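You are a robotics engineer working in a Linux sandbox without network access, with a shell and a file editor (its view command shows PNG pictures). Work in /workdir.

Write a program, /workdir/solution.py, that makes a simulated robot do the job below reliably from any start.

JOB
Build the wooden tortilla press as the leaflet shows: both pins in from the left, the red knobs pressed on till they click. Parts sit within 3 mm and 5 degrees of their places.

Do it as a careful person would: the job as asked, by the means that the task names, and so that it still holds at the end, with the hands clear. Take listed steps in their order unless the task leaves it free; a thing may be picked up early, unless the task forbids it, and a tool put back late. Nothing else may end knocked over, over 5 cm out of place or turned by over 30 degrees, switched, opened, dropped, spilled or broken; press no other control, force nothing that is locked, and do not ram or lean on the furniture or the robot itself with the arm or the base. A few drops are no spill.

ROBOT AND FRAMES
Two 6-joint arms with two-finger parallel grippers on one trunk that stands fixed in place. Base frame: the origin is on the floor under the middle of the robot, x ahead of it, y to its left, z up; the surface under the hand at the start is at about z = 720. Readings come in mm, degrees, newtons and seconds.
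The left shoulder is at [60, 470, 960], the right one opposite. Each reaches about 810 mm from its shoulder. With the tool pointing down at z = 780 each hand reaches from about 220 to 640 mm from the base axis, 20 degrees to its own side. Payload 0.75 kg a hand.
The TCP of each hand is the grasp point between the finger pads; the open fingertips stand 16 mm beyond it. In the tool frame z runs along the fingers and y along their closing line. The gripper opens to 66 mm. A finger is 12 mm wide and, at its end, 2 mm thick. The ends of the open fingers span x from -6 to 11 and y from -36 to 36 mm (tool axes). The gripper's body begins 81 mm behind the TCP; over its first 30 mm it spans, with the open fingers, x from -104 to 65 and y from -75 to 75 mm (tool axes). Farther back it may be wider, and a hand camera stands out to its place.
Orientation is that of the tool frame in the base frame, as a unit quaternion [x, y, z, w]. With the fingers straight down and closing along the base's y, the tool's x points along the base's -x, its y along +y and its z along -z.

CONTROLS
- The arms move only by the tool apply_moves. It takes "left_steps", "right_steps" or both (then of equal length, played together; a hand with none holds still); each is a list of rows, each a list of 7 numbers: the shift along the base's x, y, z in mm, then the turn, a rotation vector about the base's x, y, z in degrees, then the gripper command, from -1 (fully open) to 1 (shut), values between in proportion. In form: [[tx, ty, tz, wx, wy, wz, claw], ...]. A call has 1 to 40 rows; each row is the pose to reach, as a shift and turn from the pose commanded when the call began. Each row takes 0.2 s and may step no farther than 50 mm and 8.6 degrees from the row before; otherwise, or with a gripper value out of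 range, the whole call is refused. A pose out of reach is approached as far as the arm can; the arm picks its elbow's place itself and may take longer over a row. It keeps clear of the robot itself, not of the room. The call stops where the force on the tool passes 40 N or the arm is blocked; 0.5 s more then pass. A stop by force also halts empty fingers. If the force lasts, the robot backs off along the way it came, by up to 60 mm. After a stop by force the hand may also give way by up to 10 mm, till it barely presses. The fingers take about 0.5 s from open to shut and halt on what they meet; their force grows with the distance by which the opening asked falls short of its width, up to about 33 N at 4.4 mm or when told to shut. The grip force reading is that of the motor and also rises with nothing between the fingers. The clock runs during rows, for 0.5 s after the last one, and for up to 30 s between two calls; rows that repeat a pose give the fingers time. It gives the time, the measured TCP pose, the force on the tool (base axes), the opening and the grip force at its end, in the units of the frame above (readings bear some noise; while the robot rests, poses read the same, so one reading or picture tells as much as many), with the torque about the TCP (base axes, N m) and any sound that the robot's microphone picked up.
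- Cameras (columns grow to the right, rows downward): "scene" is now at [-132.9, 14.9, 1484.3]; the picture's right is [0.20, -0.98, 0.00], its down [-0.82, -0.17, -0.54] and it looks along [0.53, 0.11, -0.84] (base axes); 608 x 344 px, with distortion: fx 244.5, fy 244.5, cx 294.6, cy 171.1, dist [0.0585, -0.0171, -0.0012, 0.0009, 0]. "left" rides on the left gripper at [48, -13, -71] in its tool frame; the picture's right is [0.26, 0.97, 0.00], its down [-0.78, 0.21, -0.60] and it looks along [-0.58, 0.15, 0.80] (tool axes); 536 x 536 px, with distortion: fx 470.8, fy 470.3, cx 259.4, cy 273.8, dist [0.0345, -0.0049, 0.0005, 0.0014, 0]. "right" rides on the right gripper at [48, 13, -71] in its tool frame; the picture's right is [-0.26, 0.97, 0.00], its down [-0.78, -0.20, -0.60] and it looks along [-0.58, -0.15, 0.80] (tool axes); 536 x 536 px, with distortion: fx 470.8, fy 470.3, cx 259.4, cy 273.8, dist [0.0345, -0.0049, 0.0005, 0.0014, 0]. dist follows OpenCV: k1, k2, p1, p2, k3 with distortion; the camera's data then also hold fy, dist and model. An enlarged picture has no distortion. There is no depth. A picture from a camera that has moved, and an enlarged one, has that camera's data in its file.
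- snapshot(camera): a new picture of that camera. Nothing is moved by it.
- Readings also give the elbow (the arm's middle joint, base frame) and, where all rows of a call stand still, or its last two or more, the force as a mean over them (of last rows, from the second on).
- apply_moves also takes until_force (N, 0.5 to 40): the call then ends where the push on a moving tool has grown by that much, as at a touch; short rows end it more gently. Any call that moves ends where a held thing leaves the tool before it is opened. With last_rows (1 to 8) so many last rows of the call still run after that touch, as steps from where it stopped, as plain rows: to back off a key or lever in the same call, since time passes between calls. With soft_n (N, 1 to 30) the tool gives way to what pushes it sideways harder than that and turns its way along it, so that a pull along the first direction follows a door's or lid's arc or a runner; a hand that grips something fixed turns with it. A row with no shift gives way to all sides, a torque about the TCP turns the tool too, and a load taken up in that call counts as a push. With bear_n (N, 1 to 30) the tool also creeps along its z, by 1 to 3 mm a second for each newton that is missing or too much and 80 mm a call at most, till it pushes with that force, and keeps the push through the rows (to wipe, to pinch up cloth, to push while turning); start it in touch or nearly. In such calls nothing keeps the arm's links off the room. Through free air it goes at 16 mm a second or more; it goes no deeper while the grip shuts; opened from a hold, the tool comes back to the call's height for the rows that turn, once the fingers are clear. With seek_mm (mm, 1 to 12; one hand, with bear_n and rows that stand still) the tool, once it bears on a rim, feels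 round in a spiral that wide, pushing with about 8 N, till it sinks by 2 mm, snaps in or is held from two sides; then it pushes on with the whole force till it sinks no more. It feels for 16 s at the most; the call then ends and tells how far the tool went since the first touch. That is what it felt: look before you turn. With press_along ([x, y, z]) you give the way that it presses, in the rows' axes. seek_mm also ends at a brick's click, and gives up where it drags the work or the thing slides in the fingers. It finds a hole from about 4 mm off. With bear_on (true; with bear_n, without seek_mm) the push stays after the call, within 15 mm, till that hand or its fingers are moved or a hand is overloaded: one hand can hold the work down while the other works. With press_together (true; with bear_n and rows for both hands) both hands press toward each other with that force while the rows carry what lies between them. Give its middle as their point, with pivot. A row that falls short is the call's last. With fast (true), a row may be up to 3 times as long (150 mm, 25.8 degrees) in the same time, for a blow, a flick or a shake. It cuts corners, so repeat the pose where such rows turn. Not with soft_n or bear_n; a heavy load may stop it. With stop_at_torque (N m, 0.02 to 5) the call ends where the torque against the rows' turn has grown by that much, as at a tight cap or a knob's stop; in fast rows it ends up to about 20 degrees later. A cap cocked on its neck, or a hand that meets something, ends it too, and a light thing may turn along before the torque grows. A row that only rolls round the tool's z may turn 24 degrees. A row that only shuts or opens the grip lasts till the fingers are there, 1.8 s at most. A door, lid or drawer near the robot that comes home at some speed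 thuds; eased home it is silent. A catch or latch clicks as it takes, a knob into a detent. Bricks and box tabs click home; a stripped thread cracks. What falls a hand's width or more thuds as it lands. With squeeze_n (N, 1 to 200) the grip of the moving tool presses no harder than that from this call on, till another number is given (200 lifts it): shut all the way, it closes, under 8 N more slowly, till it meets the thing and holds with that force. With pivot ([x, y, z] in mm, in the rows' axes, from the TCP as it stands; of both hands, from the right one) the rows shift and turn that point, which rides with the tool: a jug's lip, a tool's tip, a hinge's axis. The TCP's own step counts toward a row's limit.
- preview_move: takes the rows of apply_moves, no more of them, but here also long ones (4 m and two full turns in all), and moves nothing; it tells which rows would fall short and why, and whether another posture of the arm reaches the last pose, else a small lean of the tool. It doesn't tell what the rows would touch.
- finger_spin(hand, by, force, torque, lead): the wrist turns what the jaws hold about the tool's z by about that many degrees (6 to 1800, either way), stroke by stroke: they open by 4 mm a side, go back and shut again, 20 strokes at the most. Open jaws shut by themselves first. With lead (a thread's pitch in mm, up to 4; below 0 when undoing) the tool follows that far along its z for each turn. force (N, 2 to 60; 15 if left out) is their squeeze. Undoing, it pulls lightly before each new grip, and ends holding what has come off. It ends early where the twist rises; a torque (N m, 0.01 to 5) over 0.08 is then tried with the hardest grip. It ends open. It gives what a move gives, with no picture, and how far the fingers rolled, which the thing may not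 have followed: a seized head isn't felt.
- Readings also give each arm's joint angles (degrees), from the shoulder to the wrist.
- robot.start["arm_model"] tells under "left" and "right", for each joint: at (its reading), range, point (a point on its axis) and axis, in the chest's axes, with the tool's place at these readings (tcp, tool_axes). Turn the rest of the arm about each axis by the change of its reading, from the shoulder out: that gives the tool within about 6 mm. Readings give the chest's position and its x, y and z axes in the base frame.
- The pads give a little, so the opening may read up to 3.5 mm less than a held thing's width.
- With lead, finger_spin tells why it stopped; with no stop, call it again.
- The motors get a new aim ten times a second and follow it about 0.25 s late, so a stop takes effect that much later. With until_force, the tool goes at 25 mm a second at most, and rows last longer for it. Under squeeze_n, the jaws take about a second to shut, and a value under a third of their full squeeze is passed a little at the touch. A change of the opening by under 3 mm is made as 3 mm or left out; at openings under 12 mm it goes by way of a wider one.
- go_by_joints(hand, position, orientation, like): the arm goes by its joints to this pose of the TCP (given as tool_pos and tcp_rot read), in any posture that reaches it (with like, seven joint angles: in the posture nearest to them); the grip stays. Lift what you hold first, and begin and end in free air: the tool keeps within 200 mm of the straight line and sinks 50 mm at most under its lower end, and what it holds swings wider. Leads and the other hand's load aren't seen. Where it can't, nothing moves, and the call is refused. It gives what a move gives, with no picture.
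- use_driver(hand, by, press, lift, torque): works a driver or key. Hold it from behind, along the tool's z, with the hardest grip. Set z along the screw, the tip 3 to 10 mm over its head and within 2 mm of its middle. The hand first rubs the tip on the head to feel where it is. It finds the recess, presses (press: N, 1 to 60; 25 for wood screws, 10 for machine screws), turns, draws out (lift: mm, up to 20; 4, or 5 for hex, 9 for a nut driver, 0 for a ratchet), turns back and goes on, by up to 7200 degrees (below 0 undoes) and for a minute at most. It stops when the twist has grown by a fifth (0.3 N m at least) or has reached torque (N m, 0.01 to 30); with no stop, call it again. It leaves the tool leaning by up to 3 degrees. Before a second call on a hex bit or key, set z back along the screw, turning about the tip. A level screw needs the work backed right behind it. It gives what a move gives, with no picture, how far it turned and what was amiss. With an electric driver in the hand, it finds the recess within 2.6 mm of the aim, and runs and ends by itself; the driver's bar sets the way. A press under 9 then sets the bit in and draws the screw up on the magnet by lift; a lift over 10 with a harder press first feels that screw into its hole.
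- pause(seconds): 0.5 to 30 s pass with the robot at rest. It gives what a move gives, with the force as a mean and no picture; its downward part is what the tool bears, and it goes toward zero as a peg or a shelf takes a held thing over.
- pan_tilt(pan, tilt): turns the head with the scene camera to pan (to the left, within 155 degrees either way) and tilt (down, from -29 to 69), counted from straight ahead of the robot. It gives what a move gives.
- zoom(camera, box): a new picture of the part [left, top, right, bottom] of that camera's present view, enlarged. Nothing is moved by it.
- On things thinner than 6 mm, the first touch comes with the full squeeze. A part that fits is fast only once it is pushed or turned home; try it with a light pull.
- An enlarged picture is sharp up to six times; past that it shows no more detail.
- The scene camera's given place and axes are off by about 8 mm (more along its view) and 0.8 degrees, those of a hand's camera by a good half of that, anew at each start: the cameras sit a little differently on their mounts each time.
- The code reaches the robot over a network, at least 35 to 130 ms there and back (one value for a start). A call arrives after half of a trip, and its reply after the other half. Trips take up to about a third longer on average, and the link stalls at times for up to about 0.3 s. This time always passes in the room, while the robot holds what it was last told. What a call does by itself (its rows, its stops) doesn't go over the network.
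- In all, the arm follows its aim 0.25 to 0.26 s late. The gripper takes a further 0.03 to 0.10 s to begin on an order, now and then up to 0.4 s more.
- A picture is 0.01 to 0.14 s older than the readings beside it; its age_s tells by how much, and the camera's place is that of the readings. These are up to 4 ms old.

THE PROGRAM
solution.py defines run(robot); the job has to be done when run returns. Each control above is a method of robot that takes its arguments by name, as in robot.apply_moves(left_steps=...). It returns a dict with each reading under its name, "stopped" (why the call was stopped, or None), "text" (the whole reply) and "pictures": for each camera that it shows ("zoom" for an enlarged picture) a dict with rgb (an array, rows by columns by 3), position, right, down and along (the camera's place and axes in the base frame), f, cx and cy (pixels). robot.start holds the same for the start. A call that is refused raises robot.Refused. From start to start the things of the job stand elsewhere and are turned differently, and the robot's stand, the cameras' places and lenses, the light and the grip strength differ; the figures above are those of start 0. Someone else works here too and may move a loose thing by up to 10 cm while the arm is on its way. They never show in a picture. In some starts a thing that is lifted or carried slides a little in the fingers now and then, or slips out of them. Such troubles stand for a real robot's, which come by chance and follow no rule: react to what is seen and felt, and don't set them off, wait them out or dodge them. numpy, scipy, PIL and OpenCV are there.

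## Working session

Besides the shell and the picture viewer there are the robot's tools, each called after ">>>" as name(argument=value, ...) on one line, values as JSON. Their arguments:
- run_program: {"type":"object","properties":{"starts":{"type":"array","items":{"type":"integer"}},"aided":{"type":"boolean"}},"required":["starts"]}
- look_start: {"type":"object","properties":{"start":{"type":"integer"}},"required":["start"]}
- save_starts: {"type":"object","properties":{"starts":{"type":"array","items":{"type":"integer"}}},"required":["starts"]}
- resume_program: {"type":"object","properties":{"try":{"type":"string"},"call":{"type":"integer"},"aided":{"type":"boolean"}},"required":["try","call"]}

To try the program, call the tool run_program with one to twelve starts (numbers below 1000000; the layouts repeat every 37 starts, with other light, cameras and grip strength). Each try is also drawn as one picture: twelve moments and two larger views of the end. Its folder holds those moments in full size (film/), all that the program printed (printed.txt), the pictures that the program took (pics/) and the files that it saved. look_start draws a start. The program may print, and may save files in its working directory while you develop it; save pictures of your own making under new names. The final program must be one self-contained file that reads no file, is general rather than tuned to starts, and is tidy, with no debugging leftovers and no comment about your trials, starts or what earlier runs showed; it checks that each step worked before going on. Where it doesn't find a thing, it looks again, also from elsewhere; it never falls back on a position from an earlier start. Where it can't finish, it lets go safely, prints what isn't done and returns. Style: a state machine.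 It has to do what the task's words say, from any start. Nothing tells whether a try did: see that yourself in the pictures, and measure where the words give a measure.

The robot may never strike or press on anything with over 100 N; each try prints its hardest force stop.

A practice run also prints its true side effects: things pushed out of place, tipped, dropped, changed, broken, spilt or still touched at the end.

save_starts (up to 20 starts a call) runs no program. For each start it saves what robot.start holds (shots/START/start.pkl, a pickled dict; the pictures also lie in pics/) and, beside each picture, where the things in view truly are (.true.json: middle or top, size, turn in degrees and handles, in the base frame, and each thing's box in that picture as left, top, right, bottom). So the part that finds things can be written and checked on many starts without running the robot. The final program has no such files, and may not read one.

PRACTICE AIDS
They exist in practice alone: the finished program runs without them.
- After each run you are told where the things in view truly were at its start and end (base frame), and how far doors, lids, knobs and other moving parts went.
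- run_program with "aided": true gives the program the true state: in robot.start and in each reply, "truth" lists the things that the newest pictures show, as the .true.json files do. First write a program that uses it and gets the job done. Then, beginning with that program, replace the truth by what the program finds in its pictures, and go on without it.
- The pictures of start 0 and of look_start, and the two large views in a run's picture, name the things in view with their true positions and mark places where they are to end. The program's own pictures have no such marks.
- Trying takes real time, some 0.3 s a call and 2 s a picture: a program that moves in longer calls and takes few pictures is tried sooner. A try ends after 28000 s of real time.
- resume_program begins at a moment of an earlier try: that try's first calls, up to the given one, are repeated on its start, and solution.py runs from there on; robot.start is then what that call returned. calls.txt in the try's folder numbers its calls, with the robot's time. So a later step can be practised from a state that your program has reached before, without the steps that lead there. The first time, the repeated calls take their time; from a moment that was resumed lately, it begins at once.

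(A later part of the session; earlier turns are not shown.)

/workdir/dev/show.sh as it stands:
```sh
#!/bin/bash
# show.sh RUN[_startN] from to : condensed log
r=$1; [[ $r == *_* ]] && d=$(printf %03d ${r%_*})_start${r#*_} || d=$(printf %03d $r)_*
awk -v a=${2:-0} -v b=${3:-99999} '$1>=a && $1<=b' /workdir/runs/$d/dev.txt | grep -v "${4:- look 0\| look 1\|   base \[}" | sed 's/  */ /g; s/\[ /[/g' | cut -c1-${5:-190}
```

View /tmp/heavy/037_start84/ov/0523_085.jpg

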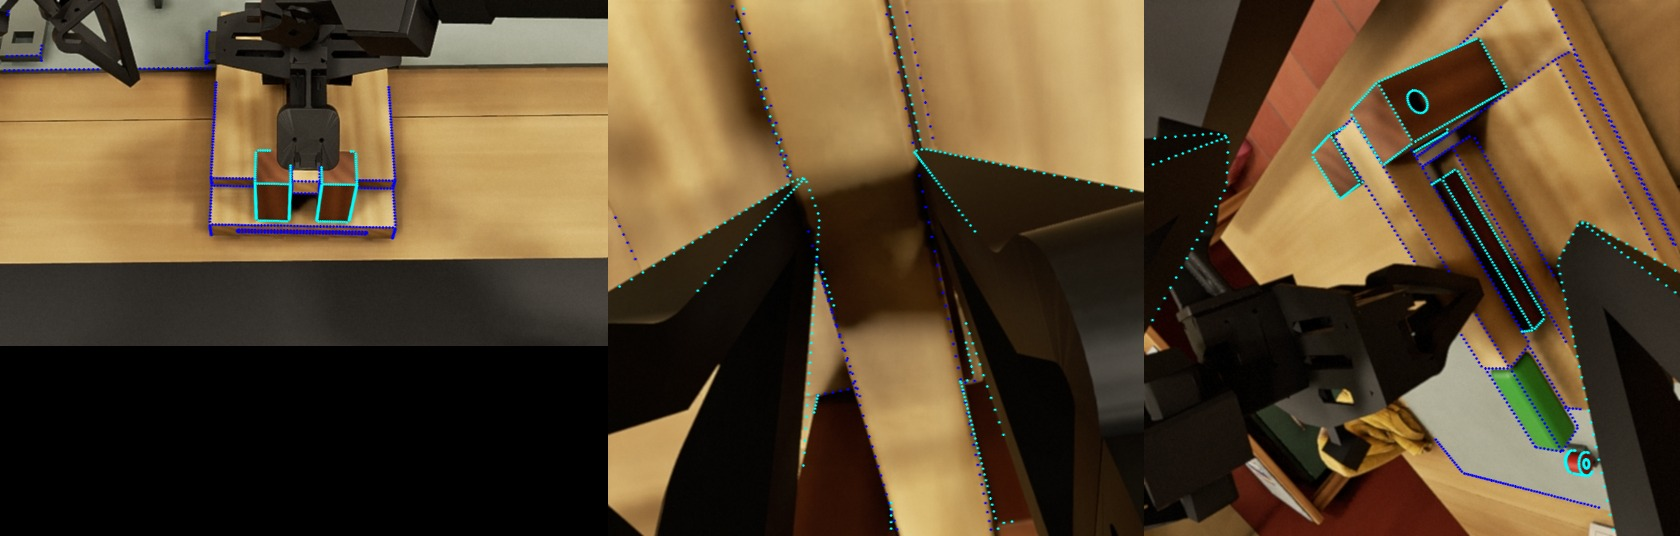

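View /tmp/heavy/037_start84/ov/0529_086.jpg

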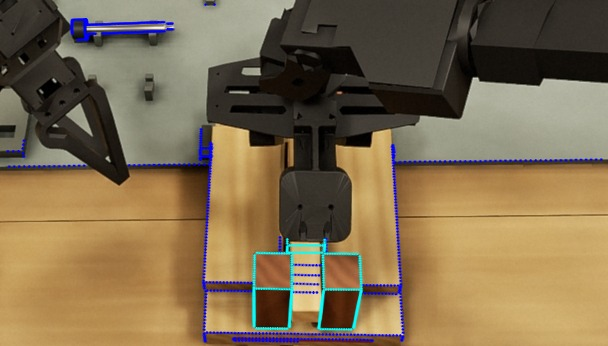

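View /tmp/heavy/037_start85/ov/0501_085.jpg

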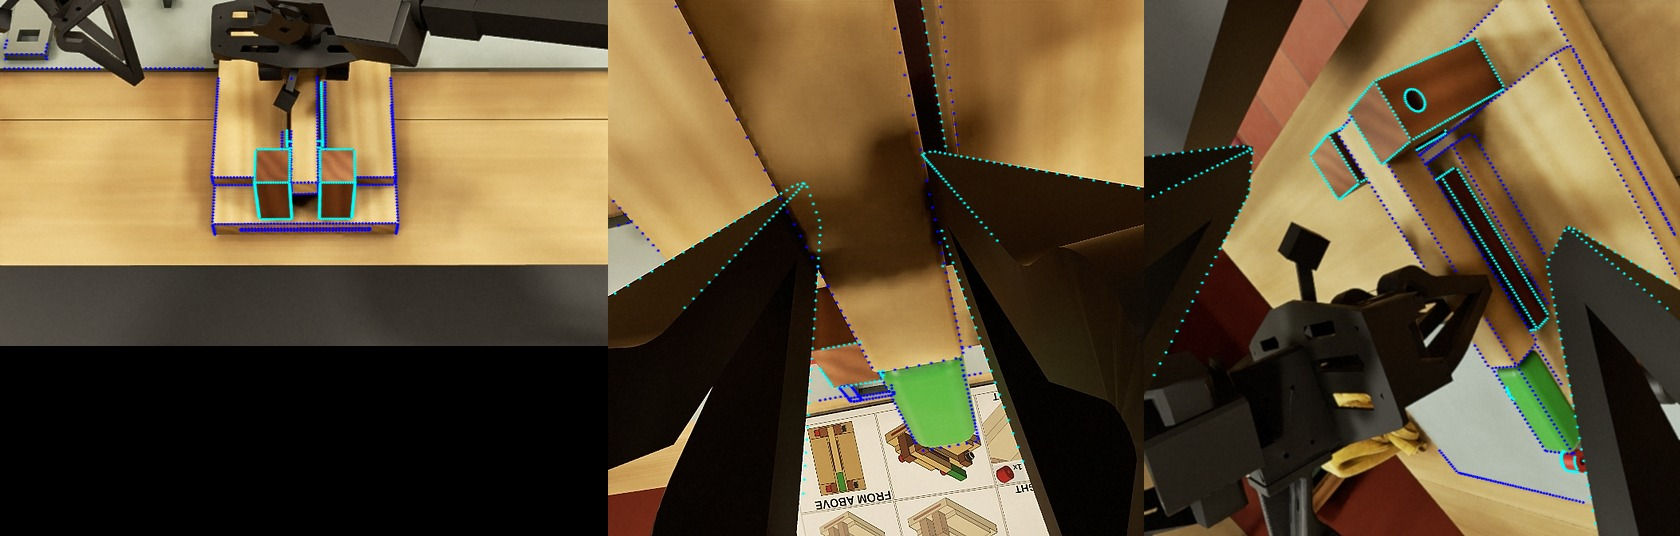

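View /tmp/heavy/037_start85/ov/0505_086.jpg

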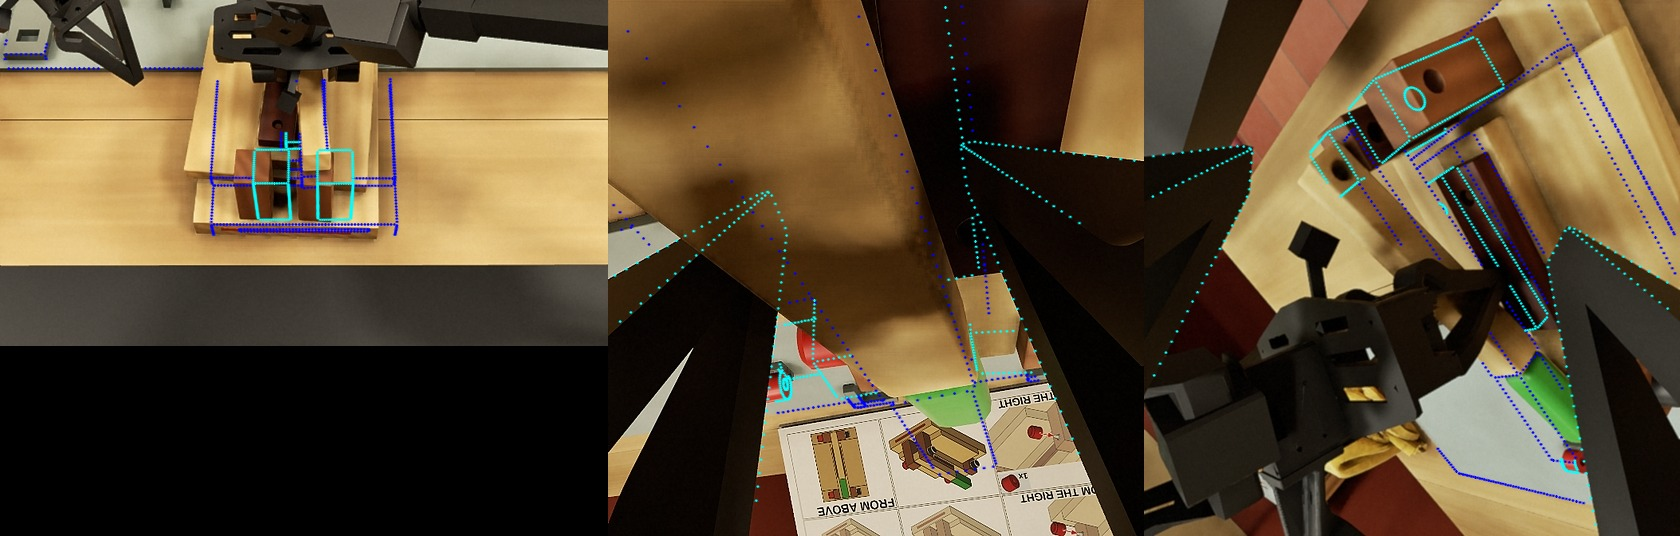

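```bash
cd /workdir; cat src/e_robot.py
```

```text
# ------------------------------------------------------------------------------------------------ clearance

MARGINS = {"knuckle": 3, "left": 7, "right": 7, "forearm": 10, "leaflet": 15, "shirt": 10, "platform": 2}


class Cluster:
    """Several posed shapes as one set of points and solids, for measuring clearances. Rough models get a margin."""

    def __init__(self, pieces):
        solids = [np.c_[normals @ T[:3, :3].T, -bounds - MARGINS.get(kind, 0) - normals @ T[:3, :3].T @ T[:3, 3]]
                  for kind, T in pieces for normals, bounds, *_ in SHAPES[kind].solids]
        planes = np.array([np.resize(solid, (max(map(len, solids)), 4)) for solid in solids], np.float32)
        self.normals, self.offsets = planes[..., :3].transpose(1, 0, 2), planes[..., 3].T[..., None]
        self.points = np.vstack([carry(T, SHAPES[kind].skin) for kind, T in pieces]).astype(np.float32)
        self.margins = np.concatenate([np.full(len(SHAPES[kind].skin), MARGINS.get(kind, 0), np.float32)
                                       for kind, _ in pieces])
        self.low, self.high = self.points.min(axis=0) - 45, self.points.max(axis=0) + 45

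    def distance(self, other, T):
        points = carry(T, other.points).astype(np.float32)
        close = np.all((points > self.low) & (points < self.high), axis=1)
        if not close.any():
            return 30.0
        points, margins = points[close], other.margins[close]
        middle, half = (points.max(axis=0) + points.min(axis=0)) / 2, np.ptp(points, axis=0) / 2
        near = (self.normals @ middle - np.abs(self.normals) @ half + self.offsets[..., 0]).max(axis=0) < 40
        gaps = (self.normals[:, near] @ points.T + self.offsets[:, near]).max(axis=0) - margins
        return float(gaps.min(initial=30.0))

    def clearance(self, other, T):
        """The gap, up to 30 mm, to another cluster that stands at the pose T."""
        return min(self.distance(other, T), other.distance(self, inv(T)))


# ------------------------------------------------------------------------------------------------ the robot

class Trouble(Exception):
    """A step has gone wrong in a way that a fresh look and another attempt may mend."""


WANDER = spread(0.8, 0.3)
PARK = {name: shifted(pointing(0, 0), (330, 470 * side, 990)) for name, side in SIDES.items()}


def reported_pose(reply, name):
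    T = pose(reply[name + "_tool_pos"])
    T[:3, :3] = Rotation.from_quat(reply[name + "_tcp_rot"]).as_matrix()
    return T


def jaw_poses(gap):
    return [pose(gap / 2 * Y), np.diag([1.0, -1, 1, 1]) @ pose(gap / 2 * Y)]


def hand_pieces(name, gap):
    return [(name, np.eye(4)), *((kind, T) for kind in ("finger", "knuckle") for T in jaw_poses(gap))]


@functools.cache
def empty_hand(name, gap):
    return Cluster(hand_pieces(name, gap))


class Arm:
    """One arm: where it truly is, and the commands that bring its soft, sticky joints to given angles."""

    # For each joint: by how much the command must usually lead it to move it down or up, and its N m for each degree.
    LEAD = np.array([[-0.17, 0.15], [-2.3, -0.2], [-0.65, 0.2], [-0.2, 0.15], [-0.35, 0.15], [-0.15, 0.15]])
    LEAD_RANGE = np.array([[1.0], [2.6], [1.9], [1.6], [1.6], [1.6]])
    STIFFNESS = np.array([3.25, 3.25, 3.4, 1.2, 1.2, 0.5])

    def __init__(self, name, belief, start):
        self.name, self.side, self.belief = name, SIDES[name], belief
        self.linkage = belief.add(Linkage(self.side), Linkage.SPREAD)
        self.tool = belief.add(Body(name, self.linkage), WANDER)
        mount = inv(reported_pose(start, name)) @ picture_pose(start["pictures"][name])
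        self.camera = belief.add(Body(None, self.tool, mount), spread(3.5, 0.35))
        self.sighted = False
        self.fingers = [belief.add(Body("finger", self.tool)) for _ in range(2)]
        for finger in self.fingers:
            belief.add(Body("knuckle", finger))
        self.forearm = belief.add(Body("forearm", self.tool))
        self.linkage.q = np.delete(start[name + "_joint angles"], 2)
        self.aim, self.opening, self.held, self.grasp = reported_pose(start, name), WIDE_OPEN, None, None
        self.lead, self.lead_doubt = self.LEAD.copy(), np.zeros((6, 2, 2))
        self.command, self.sense = self.q, np.zeros(6, int)
        self.unsettle(1.0)
        self.read(start)

    @property
    def q(self):
        return self.linkage.q

    @property
    def pose(self):
        return self.tool.pose

    def read(self, reply):
        """Takes in new readings. The part of the error that the joints do not explain changes as the hand travels."""
        angles, reported = np.delete(reply[self.name + "_joint angles"], 2), reported_pose(reply, self.name)
        rounded, weights = forward(self.side, angles), np.array([0.6, 0.6, 0.6, 0.7, 0.7, 0.7])
        miss = np.r_[reported[:3, 3] - rounded[:3, 3], turn_of(reported @ inv(rounded))] * weights
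        J = jacobian(self.side, angles, reported[:3, 3]) * weights[:, None]
        before, self.linkage.q = self.pose, angles + np.linalg.solve(J.T @ J + np.eye(6), J.T @ miss)
        distance, angle = apart(before, self.pose)
        if distance + angle > 0.5:
            self.belief.fade(self.tool, np.exp(-(distance + 3 * angle + 4) / 500), WANDER)
            self.unsettle((distance + 3 * angle) / 400)
        self.gap, self.force = reply[self.name + "_finger_gap"], np.array(reply[self.name + "_contact_force"])
        for finger, T in zip(self.fingers, jaw_poses(self.gap)):
            finger.local = T
        frames, _, tool = links(self.side, self.q)
        self.forearm.local = inv(tool) @ frames[3]

    def pose_at(self, q):
        return self.linkage.solve(q)[0] @ self.tool.local

    def joints_for(self, T, like=None, rounds=3):
        """The readings at which the tool truly has the pose T, or None."""
        error = inv(forward(self.side, self.q)) @ self.pose
        for turn in range(rounds):
            q = inverse(self.side, T @ inv(error), like)
            if q is None:
                return None
            if turn < rounds - 1:
                error = inv(forward(self.side, q)) @ self.pose_at(q)
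        return q if np.all((q > JOINT_LOW + 2) & (q < JOINT_HIGH - 2)) else None

    def strain(self, T):
        """How awkward a tool pose is: near full stretch, near a straight wrist or near a joint's limit."""
        q = self.joints_for(T, rounds=2) if T[2, 2] < 0 and wrist_reach(self.side, T) < 615 else None
        if q is None or q[2] < 31 or q[4] < 14:
            return np.inf
        margins = np.minimum(q - JOINT_LOW, JOINT_HIGH - q)
        if margins.min() < 4.5:
            return np.inf
        excess = np.clip([(66 - q[2]) / 15, (40 - q[4]) / 15, *(25 - margins) / 12], 0, None)
        return np.sum(excess**2) + (q[3] / 120) ** 2 + (q[5] / 150) ** 2

    def hand(self):
        """The gripper with its load, in the tool's axes."""
        load = [(self.held.kind, self.held.local)] if self.held else []
        return Cluster(hand_pieces(self.name, max(self.gap, self.opening)) + load)

    def line(self, *poses, step=12.0):
        """Joint angles, one set a row, along straight lines through the poses."""
        path, here = [self.q], self.pose
        for T in poses:
            distance, angle = apart(here, T)
            count = int(max(distance / step, angle * 4 / step)) + 1
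            for k in range(1, count + 1):
                path.append(self.joints_for(blend(here, T, k / count), path[-1]))
                if path[-1] is None:
                    raise Trouble(f"the {self.name} arm cannot reach along its line")
            here = T
        return path[1:]

    def swing(self, start, goal, step=32.0):
        """Joint angles, one set a row, of an even swing that starts and ends gently."""
        probes = [forward(self.side, start + share * (goal - start)) for share in np.linspace(0, 1, 7)]
        pace = max(max(distance / step, angle * 5 / step) for distance, angle in map(apart, probes, probes[1:]))
        count = int(7.5 * pace) + 1
        shares = np.arange(1, count + 1) / count
        return [start + (share - np.sin(2 * np.pi * share) / (9 * np.pi)) * (goal - start) for share in shares]

    def correction(self, T, nose, slack):
        """A short path that brings `nose`, a point in the tool's axes, to its place at the pose T.

        The wrist's joints move in jerks, so they stay where they are unless they are off by more than `slack`.
        """
        goal = self.joints_for(T, self.q)
        if goal is None:
            raise Trouble(f"a pose is out of the {self.name} arm's reach")
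        goal[3:] = np.where(np.abs(goal - self.q)[3:] > slack, goal[3:], self.q[3:])
        for _ in range(2):
            point = carry(self.pose_at(goal), nose)
            J = jacobian(self.side, goal, point)[:3, :3]
            goal[:3] += np.linalg.solve(J, carry(T, nose) - point)
        goal[:3] = np.where(np.abs(goal - self.q)[:3] * length(J.T) > 0.3, goal[:3], self.q[:3])
        count = int(apart(self.pose, self.pose_at(goal))[0] / 4) + 1
        return [self.q + (goal - self.q) * (k + 1) / count for k in range(count)]

    def circling(self, nose, way, radius):
        """A path that takes the nose round its place, across `way`, in a spiral that widens and narrows again."""
        steer = np.linalg.inv(jacobian(self.side, self.q, carry(self.pose, nose))[:3, :3])
        across = unit(np.cross(way, X if abs(way[0]) < 0.7 else Y))
        spiral = [carry(pose(turn=way * 36 * k), across) * min(k / 14, 1, (30 - k) / 5) for k in range(1, 31)]
        return [self.q + np.r_[steer @ point * radius, 0, 0, 0] for point in spiral]

    def commands(self, path, nose=FINGERTIP, force=0 * Z, share=1.0):
        """The commanded poses for a path along which the nose exerts a force.

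        A joint that moves is led by a share of its friction, after its slack is taken up.
        """
        commands, last, self.sense = [], self.q, np.zeros(6, int)
        torques = force @ jacobian(self.side, self.q, carry(self.pose, nose))[:3] / DEGREE / 1000
        middle = self.lead.mean(axis=1) + torques / self.STIFFNESS
        half = share * (self.lead[:, 1] - self.lead[:, 0]) / 2
        for q in path:
            self.sense = np.where(np.abs(q - last) > 0.005, np.sign(q - last), self.sense).astype(int)
            if not commands:
                commands.append(last + middle + 0.8 * self.sense * half)
            commands.append(q + middle + self.sense * half)
            last = q
        self.command = commands[-1]
        return [forward(self.side, np.clip(q, JOINT_LOW, JOINT_HIGH)) for q in commands]

    def unsettle(self, share):
        """The joints' leads change with the posture and the load."""
        drift = np.array([0.06, 0.6, 0.4, 0.08, 0.15, 0.05])
        self.lead_doubt += drift[:, None, None] ** 2 * min(share, 1) * [[1, 0.5], [0.5, 1]]

    def learn(self):
        """After a move in free air, each joint that moved has stopped where its lead just fails to move it on."""
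        for joint in np.flatnonzero(self.sense):
            way, doubt = int(self.sense[joint] > 0), self.lead_doubt[joint]
            gain = doubt[way] / (doubt[way, way] + (0.08, 0.12, 0.14, 0.25, 0.25, 0.25)[joint] ** 2)
            surprise = self.command[joint] - self.q[joint] - self.lead[joint, way]
            most = (0.5, 1.5, 1.0, 1.2, 1.2, 1.2)[joint]
            self.lead[joint] += gain * np.clip(surprise, -most, most)
            self.lead[joint].sort()
            doubt -= np.outer(gain, doubt[way])
        self.lead = np.clip(self.lead, self.LEAD - self.LEAD_RANGE, self.LEAD + self.LEAD_RANGE)
        self.unsettle(0.01)

    def rows(self, poses):
        claw = float(np.clip(1 - 2 * self.opening / WIDE_OPEN, -1, 1))
        rows = [[*map(float, T[:3, 3] - self.aim[:3, 3]), *map(float, turn_of(T @ inv(self.aim))), claw] for T in poses]
        self.aim = poses[-1]
        return rows


class Rig:
    """The robot with its belief about the room: moving, looking, and keeping the two in step."""

    def __init__(self, robot):
        self.robot, self.belief = robot, Belief()
        self.room = Body()
        self.eye = self.belief.add(Body(None, self.room), spread(8, 0.6))
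        self.belief.add(Body("platform", self.room))
        self.arms = [Arm(name, self.belief, robot.start) for name in SIDES]
        self.left, self.right = self.arms
        self.lenses = {name: {"size": picture["rgb"].shape[1::-1]}
                       | {key: picture[key] for key in ("f", "cx", "cy", "dist")}
                       for name, picture in robot.start["pictures"].items()}
        self.heard = ""

    def call(self, name, **arguments):
        reply = getattr(self.robot, name)(**arguments)
        if "left_tool_pos" in reply:
            for arm in self.arms:
                arm.read(reply)
        self.heard += reply["text"]
        return reply

    def anchor(self):
        """Makes the commanded poses known ones, which hold the arms where they are."""
        for arm in self.arms:
            q = np.clip(arm.q + arm.lead.mean(axis=1), JOINT_LOW, JOINT_HIGH)
            arm.aim, arm.sense = forward(arm.side, q), np.zeros(6, int)
            try:
                self.call("go_by_joints", hand=arm.name, like=np.insert(q, 2, 0).tolist(),
                          position=arm.aim[:3, 3].tolist(),
                          orientation=Rotation.from_matrix(arm.aim[:3, :3]).as_quat().tolist())
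            except self.robot.Refused:
                arm.aim = forward(arm.side, arm.q)  # A call that was stopped leaves the command about there.

    def send(self, plans):
        """Plays commanded poses, a list for each arm, in rows that keep to the limits. False if they were cut short."""
        count = max(map(len, plans.values()))
        rows, last = {arm: [] for arm in plans}, {arm: arm.aim for arm in plans}
        for k in range(count):
            goal = {arm: poses[min(k, len(poses) - 1)] for arm, poses in plans.items()}
            strides = [apart(last[arm], goal[arm]) for arm in plans]
            parts = 1 + int(max(max(distance / 48, angle / 8.3) for distance, angle in strides))
            for arm in plans:
                rows[arm] += [blend(last[arm], goal[arm], (part + 1) / parts) for part in range(parts)]
            last = goal
        for first in range(0, max(map(len, rows.values())), 40):
            steps = {arm.name + "_steps": arm.rows(rows[arm][first:first + 40]) for arm in plans}
            reply = self.call("apply_moves", **steps)
            if reply["stopped"] or "out of reach" in reply["text"]:
                self.anchor()
                return False
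        return True

    def move(self, paths, pushes=None):
        """Moves arms along their paths of joint angles. `pushes` gives nose, force and lead for those in touch."""
        pushes = pushes or {}
        plans = {arm: arm.commands(path, *pushes.get(arm, ())) for arm, path in paths.items()}
        done = self.send({arm: poses + poses[-1:] for arm, poses in plans.items()})
        for arm in paths:
            if done and arm not in pushes:
                arm.learn()
        return done

    def grip(self, arm, opening):
        """Opens or shuts the jaws while the arm holds still."""
        arm.opening = opening
        self.move({arm: [arm.q] * 2})

    def follow(self, arm, *poses, step=12.0):
        """Moves the tool through free air along straight lines."""
        if not self.move({arm: arm.line(*poses, step=step)}):
            raise Trouble(f"the {arm.name} hand met something")

    def settle(self, arm, T, nose=FINGERTIP, tolerance=1.0, way=0 * Z, free=True):
        """Brings a point of the tool to its place at the pose T.

        Errors along `way` count less. A tool that is not free may be in touch with something.
        """
        if apart(arm.pose, T)[0] > 12:
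            self.follow(arm, T)
        for turn in range(9 if free else 3):
            miss, slack = carry(T, nose) - carry(arm.pose, nose), (0.3 + 0.3 * tolerance) * (1 + turn / 3)
            path = arm.correction(T, nose, slack)
            wrist_rests = np.all(path[-1][3:] == arm.q[3:])
            if wrist_rests and length(miss - 0.7 * (miss @ way) * way) < tolerance * (1 + turn / 8):
                break
            if not self.move({arm: path}, None if free else {arm: ()}):
                raise Trouble(f"the {arm.name} hand met something")

    def press(self, goals, first, most, tolerance=0.8):
        """Brings noses to their places against resistance; `goals` gives each arm's pose, nose and way.

        The force added rises from `first` to `most` newtons as needed; an arm that has arrived relaxes, lest it
        creep on. Gives the distance that is still lacking.
        """
        forces, behind = dict.fromkeys(goals, first), goals
        while True:
            paths = {arm: arm.correction(T, nose, 1.5) if arm in behind else [arm.q]
                     for arm, (T, nose, _) in goals.items()}
            pushes = {arm: (nose, forces[arm] * way * (arm in behind)) for arm, (_, nose, way) in goals.items()}
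            done = self.move(paths, pushes)
            lacking = {arm: (carry(T, nose) - carry(arm.pose, nose)) @ way for arm, (T, nose, way) in goals.items()}
            behind = {arm: goal for arm, goal in goals.items() if lacking[arm] > tolerance}
            if not done or not behind or any(forces[arm] >= most for arm in behind):
                return max(lacking.values())
            for arm in behind:
                forces[arm] = min(most, forces[arm] + np.clip(0.8 * lacking[arm], 1, 4) / len(goals))

    def other(self, arm):
        return self.right if arm is self.left else self.left

    def clutter(self, without, more=(), but=None):
        """The solids, less one and less all that ride on the bodies `without`, and further pairs of kind and pose."""
        bodies = [body for body in self.belief.solids([but]) if not any(map(body.rides_on, without))]
        return Cluster([*((body.kind, body.pose) for body in bodies), *more])

    def route(self, arm, goal):
        """A path to the joint angles `goal` that stays clear of everything, over higher ground if need be."""
        hand, clutter, ends, best = arm.hand(), self.clutter([arm.tool]), (arm.q, goal), (-np.inf, None)
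        poses = [arm.pose_at(q) for q in ends]
        room = [clutter.clearance(hand, T) for T in poses]
        for lifts in ((0, 0), (40, 0), (0, 40), (40, 40), (90, 40), (40, 90), (90, 90), (160, 160), (240, 240)):
            above = [self.raised(arm, q, T, lift) for q, T, lift in zip(ends, poses, lifts) if lift]
            stops = [ends[0], *above, ends[1]]
            path = [q for a, b in zip(stops, stops[1:]) for q in arm.swing(a, b)]
            spare = np.inf
            for a, b in zip([arm.q] + path, path):
                for T in (arm.pose_at((a + b) / 2), arm.pose_at(b)):
                    need = min(20, *(gap + 0.15 * apart(T, end)[0] - 1 for gap, end in zip(room, poses)))
                    spare = min(spare, clutter.clearance(hand, T) - need)
                if spare < min(best[0], 0):
                    break
            if spare >= 0:
                return path
            best = max(best, (spare, path), key=lambda option: option[0])
        if best[0] < -15:
            raise Trouble(f"the {arm.name} hand has no clear way")
        return best[1]

    @staticmethod
    def raised(arm, q, T, lift):
        """The joint angles for a pose higher up, drawn toward the shoulder as far as the reach demands."""
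        inward = unit((shoulder(arm.side) - T[:3, 3]) * (1, 1, 0))
        for back in range(0, 200, 10):
            above = shifted(T, lift * Z + back * inward)
            if wrist_reach(arm.side, above) < 590 and (joints := arm.joints_for(above, q, 2)) is not None:
                return joints
        return q

    def travel(self, arm, T):
        """Takes the tool to a pose by a clear route."""
        goal = arm.joints_for(T)
        if goal is None:
            raise Trouble(f"a pose is out of the {arm.name} arm's reach")
        if not self.move({arm: self.route(arm, goal)}):
            raise Trouble(f"the {arm.name} hand met something on its way")

    def park(self, *arms):
        """Takes hands to their places at the sides. One that is hemmed in tries again when the other has gone."""
        for turn, arm in enumerate([*arms, *arms[:-1]]):
            try:
                if apart(arm.pose, PARK[arm.name])[0] > 40:
                    self.travel(arm, PARK[arm.name])
            except Trouble:
                if turn >= len(arms) - 1:
                    raise

    def turn_head(self, pan, tilt):
        self.call("pan_tilt", pan=pan, tilt=tilt)
        picture = self.call("zoom", camera="scene", box=[0, 0, *self.lenses["scene"]["size"]])["pictures"]["zoom"]
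        self.belief.put(self.eye, self.room, picture_pose(picture), spread(8, 0.6))

    def shoot(self, arm=None, at=None, width=np.inf):
        """A view of an arm's camera, or of the head's, enlarged till it is about `width` mm high round a point."""
        name, camera = (arm.name, arm.camera) if arm else ("scene", self.eye)
        lens = self.lenses[name]
        size = np.array(lens["size"], float)
        box, middle = size, size / 2
        if at is not None:
            local = carry(inv(camera.pose), at)
            box = size * np.clip(width * lens["f"] / local[2] / size[1], 1 / 6, 1)
            slope = local[:2] / local[2]
            middle = slope * (1 + lens["dist"][0] * slope @ slope) * lens["f"] + (lens["cx"], lens["cy"])
            middle = np.clip(middle, box / 2, size - box / 2)
        reply = self.call("zoom", camera=name, box=np.r_[middle - box / 2, middle + box / 2].round(1).tolist())
        view = View(reply["pictures"]["zoom"], camera)
        view.pose = camera.pose
        return view

    def look(self, views, bodies):
        """Updates the belief with the views. Gives the share of edges found for each body and all that ride on it.

        Bodies that are not where they should be are left out of the update; those out of sight are not listed.
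        """
        saved, shares = self.belief.save(), {}
        bodies = [body for body in bodies if body.known]
        for _ in range(3):
            found = self.belief.fit(views, bodies) if bodies else {}
            for body in bodies:
                counts = np.reshape([result for (_, other), result in found.items() if other.rides_on(body)], (-1, 2))
                if counts[:, 0].sum() >= 15:
                    shares[body] = float(np.average(counts[:, 1], weights=counts[:, 0]))
            missing = [body for body in bodies if shares.get(body, 1) < 0.25]
            if not missing:
                break
            bodies = [body for body in bodies if body not in missing]
            self.belief.restore(saved)
        return shares

    def fit_camera_mount(self, arm, view):
        """Finds how the camera sits on the hand, from the open fingers in its view."""
        saved = self.belief.save()
        for step in (1.5, 0.7, 0.3):
            search, shifts = Search(self.belief, [view], self.belief.bodies, step), step * grid((-9,) * 3, (9,) * 3, 1)
            merit = sum(search.rate("finger", finger.pose, shifts)[0] for finger in arm.fingers)
            merit -= (length(shifts) / 40) ** 2
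            arm.camera.local = shifted(arm.camera.local, -shifts[merit.argmax()] @ arm.pose[:3, :3])
            view.pose = arm.camera.pose
        found = self.belief.fit([view], arm.fingers, [0])
        if len(found) == 2 and min(share for _, share in found.values()) > 0.6:
            return True
        self.belief.restore(saved)
        view.pose = arm.camera.pose
        return False

    def vantage(self, arm, at, sight, distance, keep_off=()):
        """A free and easy tool pose from which the camera has a clear view of a point, about along `sight`.

        `keep_off` lists further pairs of kind and pose to stay clear of.
        """
        axis, options = unit(np.array([0, -0.15, 1])), []
        for heading, lean, roll in itertools.product(range(0, 360, 30), (10, 25, 40), range(0, 360, 30)):
            rotation = pointing(heading, lean, roll)
            camera = rotation @ arm.camera.local
            miss = np.arccos(np.clip(camera[:3, :3] @ axis @ unit(np.array(sight, float)), -1, 1)) / DEGREE
            if miss < 40:
                T = shifted(rotation, at - carry(camera, axis * distance))
                options.append((arm.strain(T) + (miss / 12) ** 2 + apart(T, arm.pose)[1] / 90, T))
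        hand, clutter = arm.hand(), self.clutter([arm.tool], keep_off)
        for cost, T in sorted(options, key=lambda option: option[0]):
            if cost < np.inf and clutter.clearance(hand, T) > 22:
                return T
        return None
```

```bash
cd /workdir; dev/show.sh 37_85 506 530 "zzzz" 220; ls /tmp/heavy/037_start85/ov | tail -32 | tr '\n' ' '; cat dev/sol.py
```

```text
 506 853 ===== next_step lever 1 cpu 261
 506 853 placed pressure bar [-10.6 0.7 45.3] [0. 0.1 0.5] misfit [-0. 0.8 0.6]
 506 853 ===== pick lever 2 cpu 261
 506 853 ===== next_step lever 2 cpu 261
 506 853 placed lever [0.7 -0.1 64.9] [0. -0. 0.1] misfit [-0. 0.3 0.1]
 506 853 ===== pick lever pin 1 cpu 261
 506 853 plan pin [624.5 196.4 739.3] left cost 0.7+1.9 z [0.26, -0.25, -0.93] open 36 tip [0. 7.6 -1.4]
 507 873 travel r [327.8 -471.2 981. ] miss 7.2 2.0 q [0. -17. 121. -2. 74. -2.]
 508 877 travel l [612.1 254.4 768.6] miss 1.7 0.4 q [18. 47. 71. 14. 42. -77.]
 510 877 look 0510_096 board 0.68 base 0.43 lid 0.15 lever 0.35 knob 0.11 knob 0.96 block 0.19 block 0.48 bar 0.26 pin 0.49 pin 0.15 finger 0.80 finger 0.98 | l 0.7/0.2 r 0.0/0.0 cpu 1.0
 511 880 settle l 1 calls miss [-1.1 -0.4 -0.9] ang 0.2 F [-12.1 2. -4.3]
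 517 889 settle l 5 calls miss [-0.5 0.3 0.5] ang 0.3 F [-1.3 1.8 -5. ]
 518 890 grip l 0 -> 20.8
 519 892 ===== mate lever pin 1 cpu 277
 521 892 look 0521_097 board 0.72 base 0.37 lid 0.27 lever 0.38 knob 0.09 knob 0.92 block 0.17 block 0.44 pin 0.71 pin 0.20 finger 0.81 finger 0.89 | l 0.2/0.1 r 0.0/0.0 cpu 1.2
 521 892 look 0521_098 board 0.73 base 0.47 lid 0.27 lever 0.38 knob 0.10 knob 0.92 block 0.60 block 0.57 pin 0.71 pin 0.23 finger 0.82 finger 0.91 | l 0.0/0.0 r 0.0/0.0 cpu 1.2
 521 892 look 0521_099 board 0.75 base 0.51 lid 0.31 lever 0.39 knob 0.09 knob 0.92 block 0.65 block 0.61 pin 0.72 pin 0.24 finger 0.82 finger 0.91 | l 0.0/0.0 r 0.0/0.0 cpu 1.2
 521 892 look 0521_100 board 0.74 base 0.41 lid 0.28 lever 0.37 knob 0.10 knob 0.92 block 0.18 block 0.54 pin 0.71 pin 0.20 finger 0.81 finger 0.89 | l 0.2/0.1 r 0.0/0.0 cpu 0.9
 521 892 look 0521_101 board 0.73 base 0.50 lid 0.37 lever 0.53 knob 0.45 knob 0.92 block 0.56 block 0.51 pin 0.72 pin 0.42 finger 0.81 finger 0.89 | l 0.2/0.1 r 0.0/0.0 cpu 0.5
 521 892 look 0521_102 board 0.72 base 0.50 lid 0.38 lever 0.46 knob 0.82 knob 0.92 block 0.69 block 0.33 pin 0.71 pin 0.61 finger 0.81 finger 0.89 | l 0.2/0.1 r 0.0/0.0 cpu 0.6
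 521 892 look 0521_103 board 0.72 base 0.40 lid 0.18 lever 0.30 knob 0.65 knob 0.92 block 0.36 block 0.32 pin 0.72 pin 0.55 finger 0.81 finger 0.89 | l 0.2/0.1 r 0.0/0.0 cpu 1.2
 521 892 look 0521_104 board 0.72 base 0.41 lid 0.28 lever 0.23 knob 0.45 knob 0.92 block 0.47 block 0.42 pin 0.71 pin 0.40 finger 0.81 finger 0.89 | l 0.2/0.1 r 0.0/0.0 cpu 1.1
 521 892 look 0521_105 board 0.76 base 0.52 lid 0.39 lever 0.20 knob 0.88 knob 0.92 block 0.70 block 0.26 pin 0.70 pin 0.81 finger 0.81 finger 0.89 | l 0.2/0.1 r 0.0/0.0 cpu 1.1
 521 892 look 0521_106 board 0.69 base 0.36 lid 0.27 lever 0.29 knob 0.41 knob 0.92 block 0.42 block 0.38 pin 0.71 pin 0.35 finger 0.81 finger 0.89 | l 0.2/0.1 r 0.0/0.0 cpu 0.5
 521 892 ! look_at_base the base is not to be seen
 521 892 ! watch the base is not to be seen
 521 892 TROUBLE the base is not to be seen
 521 892 ===== next_step lever pin 1 cpu 290
 521 892 placed lever [-7.1 -1.3 64.9] [0. 0. 0.6] misfit [-0.1 8.3 0.6]
 521 892 ===== next_step lever 3 cpu 290
 521 892 placed pressure bar [-10.6 0.6 45.4] [0. 0.1 0.5] misfit [-0. 0.8 0.5]
 521 892 ===== pick lever 3 cpu 290
 521 892 plan lever [362.6 9.4 819.7] right cost 1.4+1.1 z [0.08, -0.01, -1.0] open 38 tip [0. 0. 5.5]
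 522 912 travel l [327.2 469.7 981.8] miss 7.9 1.6 q [0. -17. 119. 1. 75. -0.]
 523 920 travel r [361.6 7. 841.7] miss 7.9 0.9 q [60. 48. 54. -7. 77. -123.]
 525 920 look 0525_107 board 0.45 base 0.35 lid 0.21 lever 0.22 post 0.33 post 0.33 bar 0.19 finger 1.00 finger 0.83 | l 0.3/0.0 r 4.4/1.0 cpu 1.6
 525 920 ===== pick lever 4 cpu 306
 527 920 look 0527_108 board 0.53 base 0.41 lid 0.24 post 0.38 post 0.19 bar 0.16 finger 1.00 finger 0.84 | l 0.0/0.0 r 0.3/0.0 cpu 1.6
 527 920 look 0527_109 board 0.51 base 0.42 lid 0.28 post 0.37 post 0.23 bar 0.15 finger 1.00 finger 0.84 | l 0.0/0.0 r 0.2/0.1 cpu 0.9
 527 920 look 0527_110 board 0.48 base 0.40 lid 0.28 post 0.47 post 0.31 bar 0.15 finger 1.00 finger 0.83 | l 0.0/0.0 r 0.2/0.0 cpu 1.1
 527 920 look 0527_111 board 0.53 base 0.41 lid 0.25 post 0.41 post 0.23 bar 0.16 finger 1.00 finger 0.84 | l 0.0/0.0 r 0.3/0.1 cpu 1.3
 527 920 look 0527_112 board 0.53 base 0.45 lid 0.30 post 0.48 post 0.30 bar 0.18 finger 1.00 finger 0.83 | l 0.1/0.0 r 2.1/1.0 cpu 0.9
 527 920 look 0527_113 board 0.54 base 0.46 lid 0.32 post 0.49 post 0.30 bar 0.19 finger 1.00 finger 0.83 | l 0.1/0.0 r 2.1/1.1 cpu 4.0
 527 920 look 0527_114 board 0.71 base 0.55 finger 1.00 finger 0.84 | l 0.0/0.0 r 0.0/0.0 cpu 0.2
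 527 920 look 0527_115 board 0.67 base 0.52 lid 0.41 finger 1.00 finger 0.84 | l 0.0/0.0 r 0.0/0.0 cpu 0.2
 527 920 look 0527_116 board 0.67 base 0.48 lid 0.35 finger 1.00 finger 0.84 | l 0.0/0.0 r 0.0/0.0 cpu 0.3
 527 920 look 0527_117 board 0.68 base 0.61 finger 1.00 finger 0.84 | l 0.0/0.0 r 0.0/0.0 cpu 0.2
 527 920 ! look_at_base the base is not to be seen
 527 920 TROUBLE the base is not to be seen
 527 920 ===== next_step lever 4 cpu 320
 527 920 placed pressure bar [-10.5 0.6 45.4] [0. 0.1 0.4] misfit [-0. 0.8 0.5]
 527 920 ===== pick lever 5 cpu 320
 527 920 stopped by request
0505_086.jpg 0505_087.jpg 0505_088.jpg 0505_089.jpg 0505_090.jpg 0505_091.jpg 0505_092.jpg 0505_093.jpg 0505_094.jpg 0505_095.jpg 0510_096.jpg 0521_097.jpg 0521_098.jpg 0521_099.jpg 0521_100.jpg 0521_101.jpg 0521_102.jpg 0521_103.jpg 0521_104.jpg 0521_105.jpg 0521_106.jpg 0525_107.jpg 0527_108.jpg 0527_109.jpg 0527_110.jpg 0527_111.jpg 0527_112.jpg 0527_113.jpg 0527_114.jpg 0527_115.jpg 0527_116.jpg 0527_117.jpg "loads the sections of the solution as one module"
import glob,sys,json,cv2,pickle,os,time
_src=''.join(open(f).read() for f in sorted(glob.glob('/workdir/src/[a-y]_*.py')))
if '\nclass Job' not in _src: _src+='\nclass Job: pass\n'
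_dev=open('/workdir/src/z_dev.py').read();_src+=_dev[:_dev.index('_call = Rig.call')]+_dev[_dev.index('def _overlay'):_dev.index('def _montage')]
open('/tmp/_sol.py','w').write(_src)
exec(compile(_src,'/tmp/_sol.py','exec'),globals())
np.set_printoptions(precision=2,suppress=True,linewidth=170)
overlay=_overlay
def load_pic(f):
    j=json.load(open(f[:-4]+'.json'));im=cv2.imread(f)[:,:,::-1].copy()
    if 'dist' in j: im=cv2.undistort(im,np.array([[j['f'],0,j['cx']],[0,j.get('fy',j['f']),j['cy']],[0,0,1]]),np.array(j['dist'],float),None,np.array([[j['f'],0,j['cx']],[0,j['f'],j['cy']],[0,0,1]]))
    j['rgb']=im;return j
def save(f,ims,cols=None):
    if not isinstance(ims,list): ims=[ims]
    cols=cols or len(ims);h=max(i.shape[0] for i in ims);w=max(i.shape[1] for i in ims)
    M=np.zeros((h*((len(ims)+cols-1)//cols),w*cols,3),np.uint8)
    for k,i in enumerate(ims): M[k//cols*h:k//cols*h+i.shape[0],k%cols*w:k%cols*w+i.shape[1]]=i
    cv2.imwrite(f,M[:,:,::-1])
def dots(im,uv,c=(0,0,255)):
    for u in uv: cv2.circle(im,(int(round(u[0]*16)),int(round(u[1]*16))),12,c,-1,cv2.LINE_AA,4)
def rundir(n): return glob.glob('/workdir/runs/%03d_%s'%(int(str(n).split('_')[0]),'start'+str(n).split('_')[1] if '_' in str(n) else '*'))[0]
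def heavy(n): return '/tmp/heavy/'+os.path.basename(rundir(n))
def dumps(n,tag): return sorted(glob.glob(rundir(n)+'/st/*%s.pkl'%tag)+glob.glob(heavy(n)+'/st/*%s.pkl'%tag),key=os.path.basename)
def state(n,tag): return pickle.load(open(dumps(n,tag)[0],'rb'))
def log(n): return [json.loads(l) for l in open(rundir(n)+'/log.jsonl')]
SHAPES['heap']=SHAPES['shirt']
```

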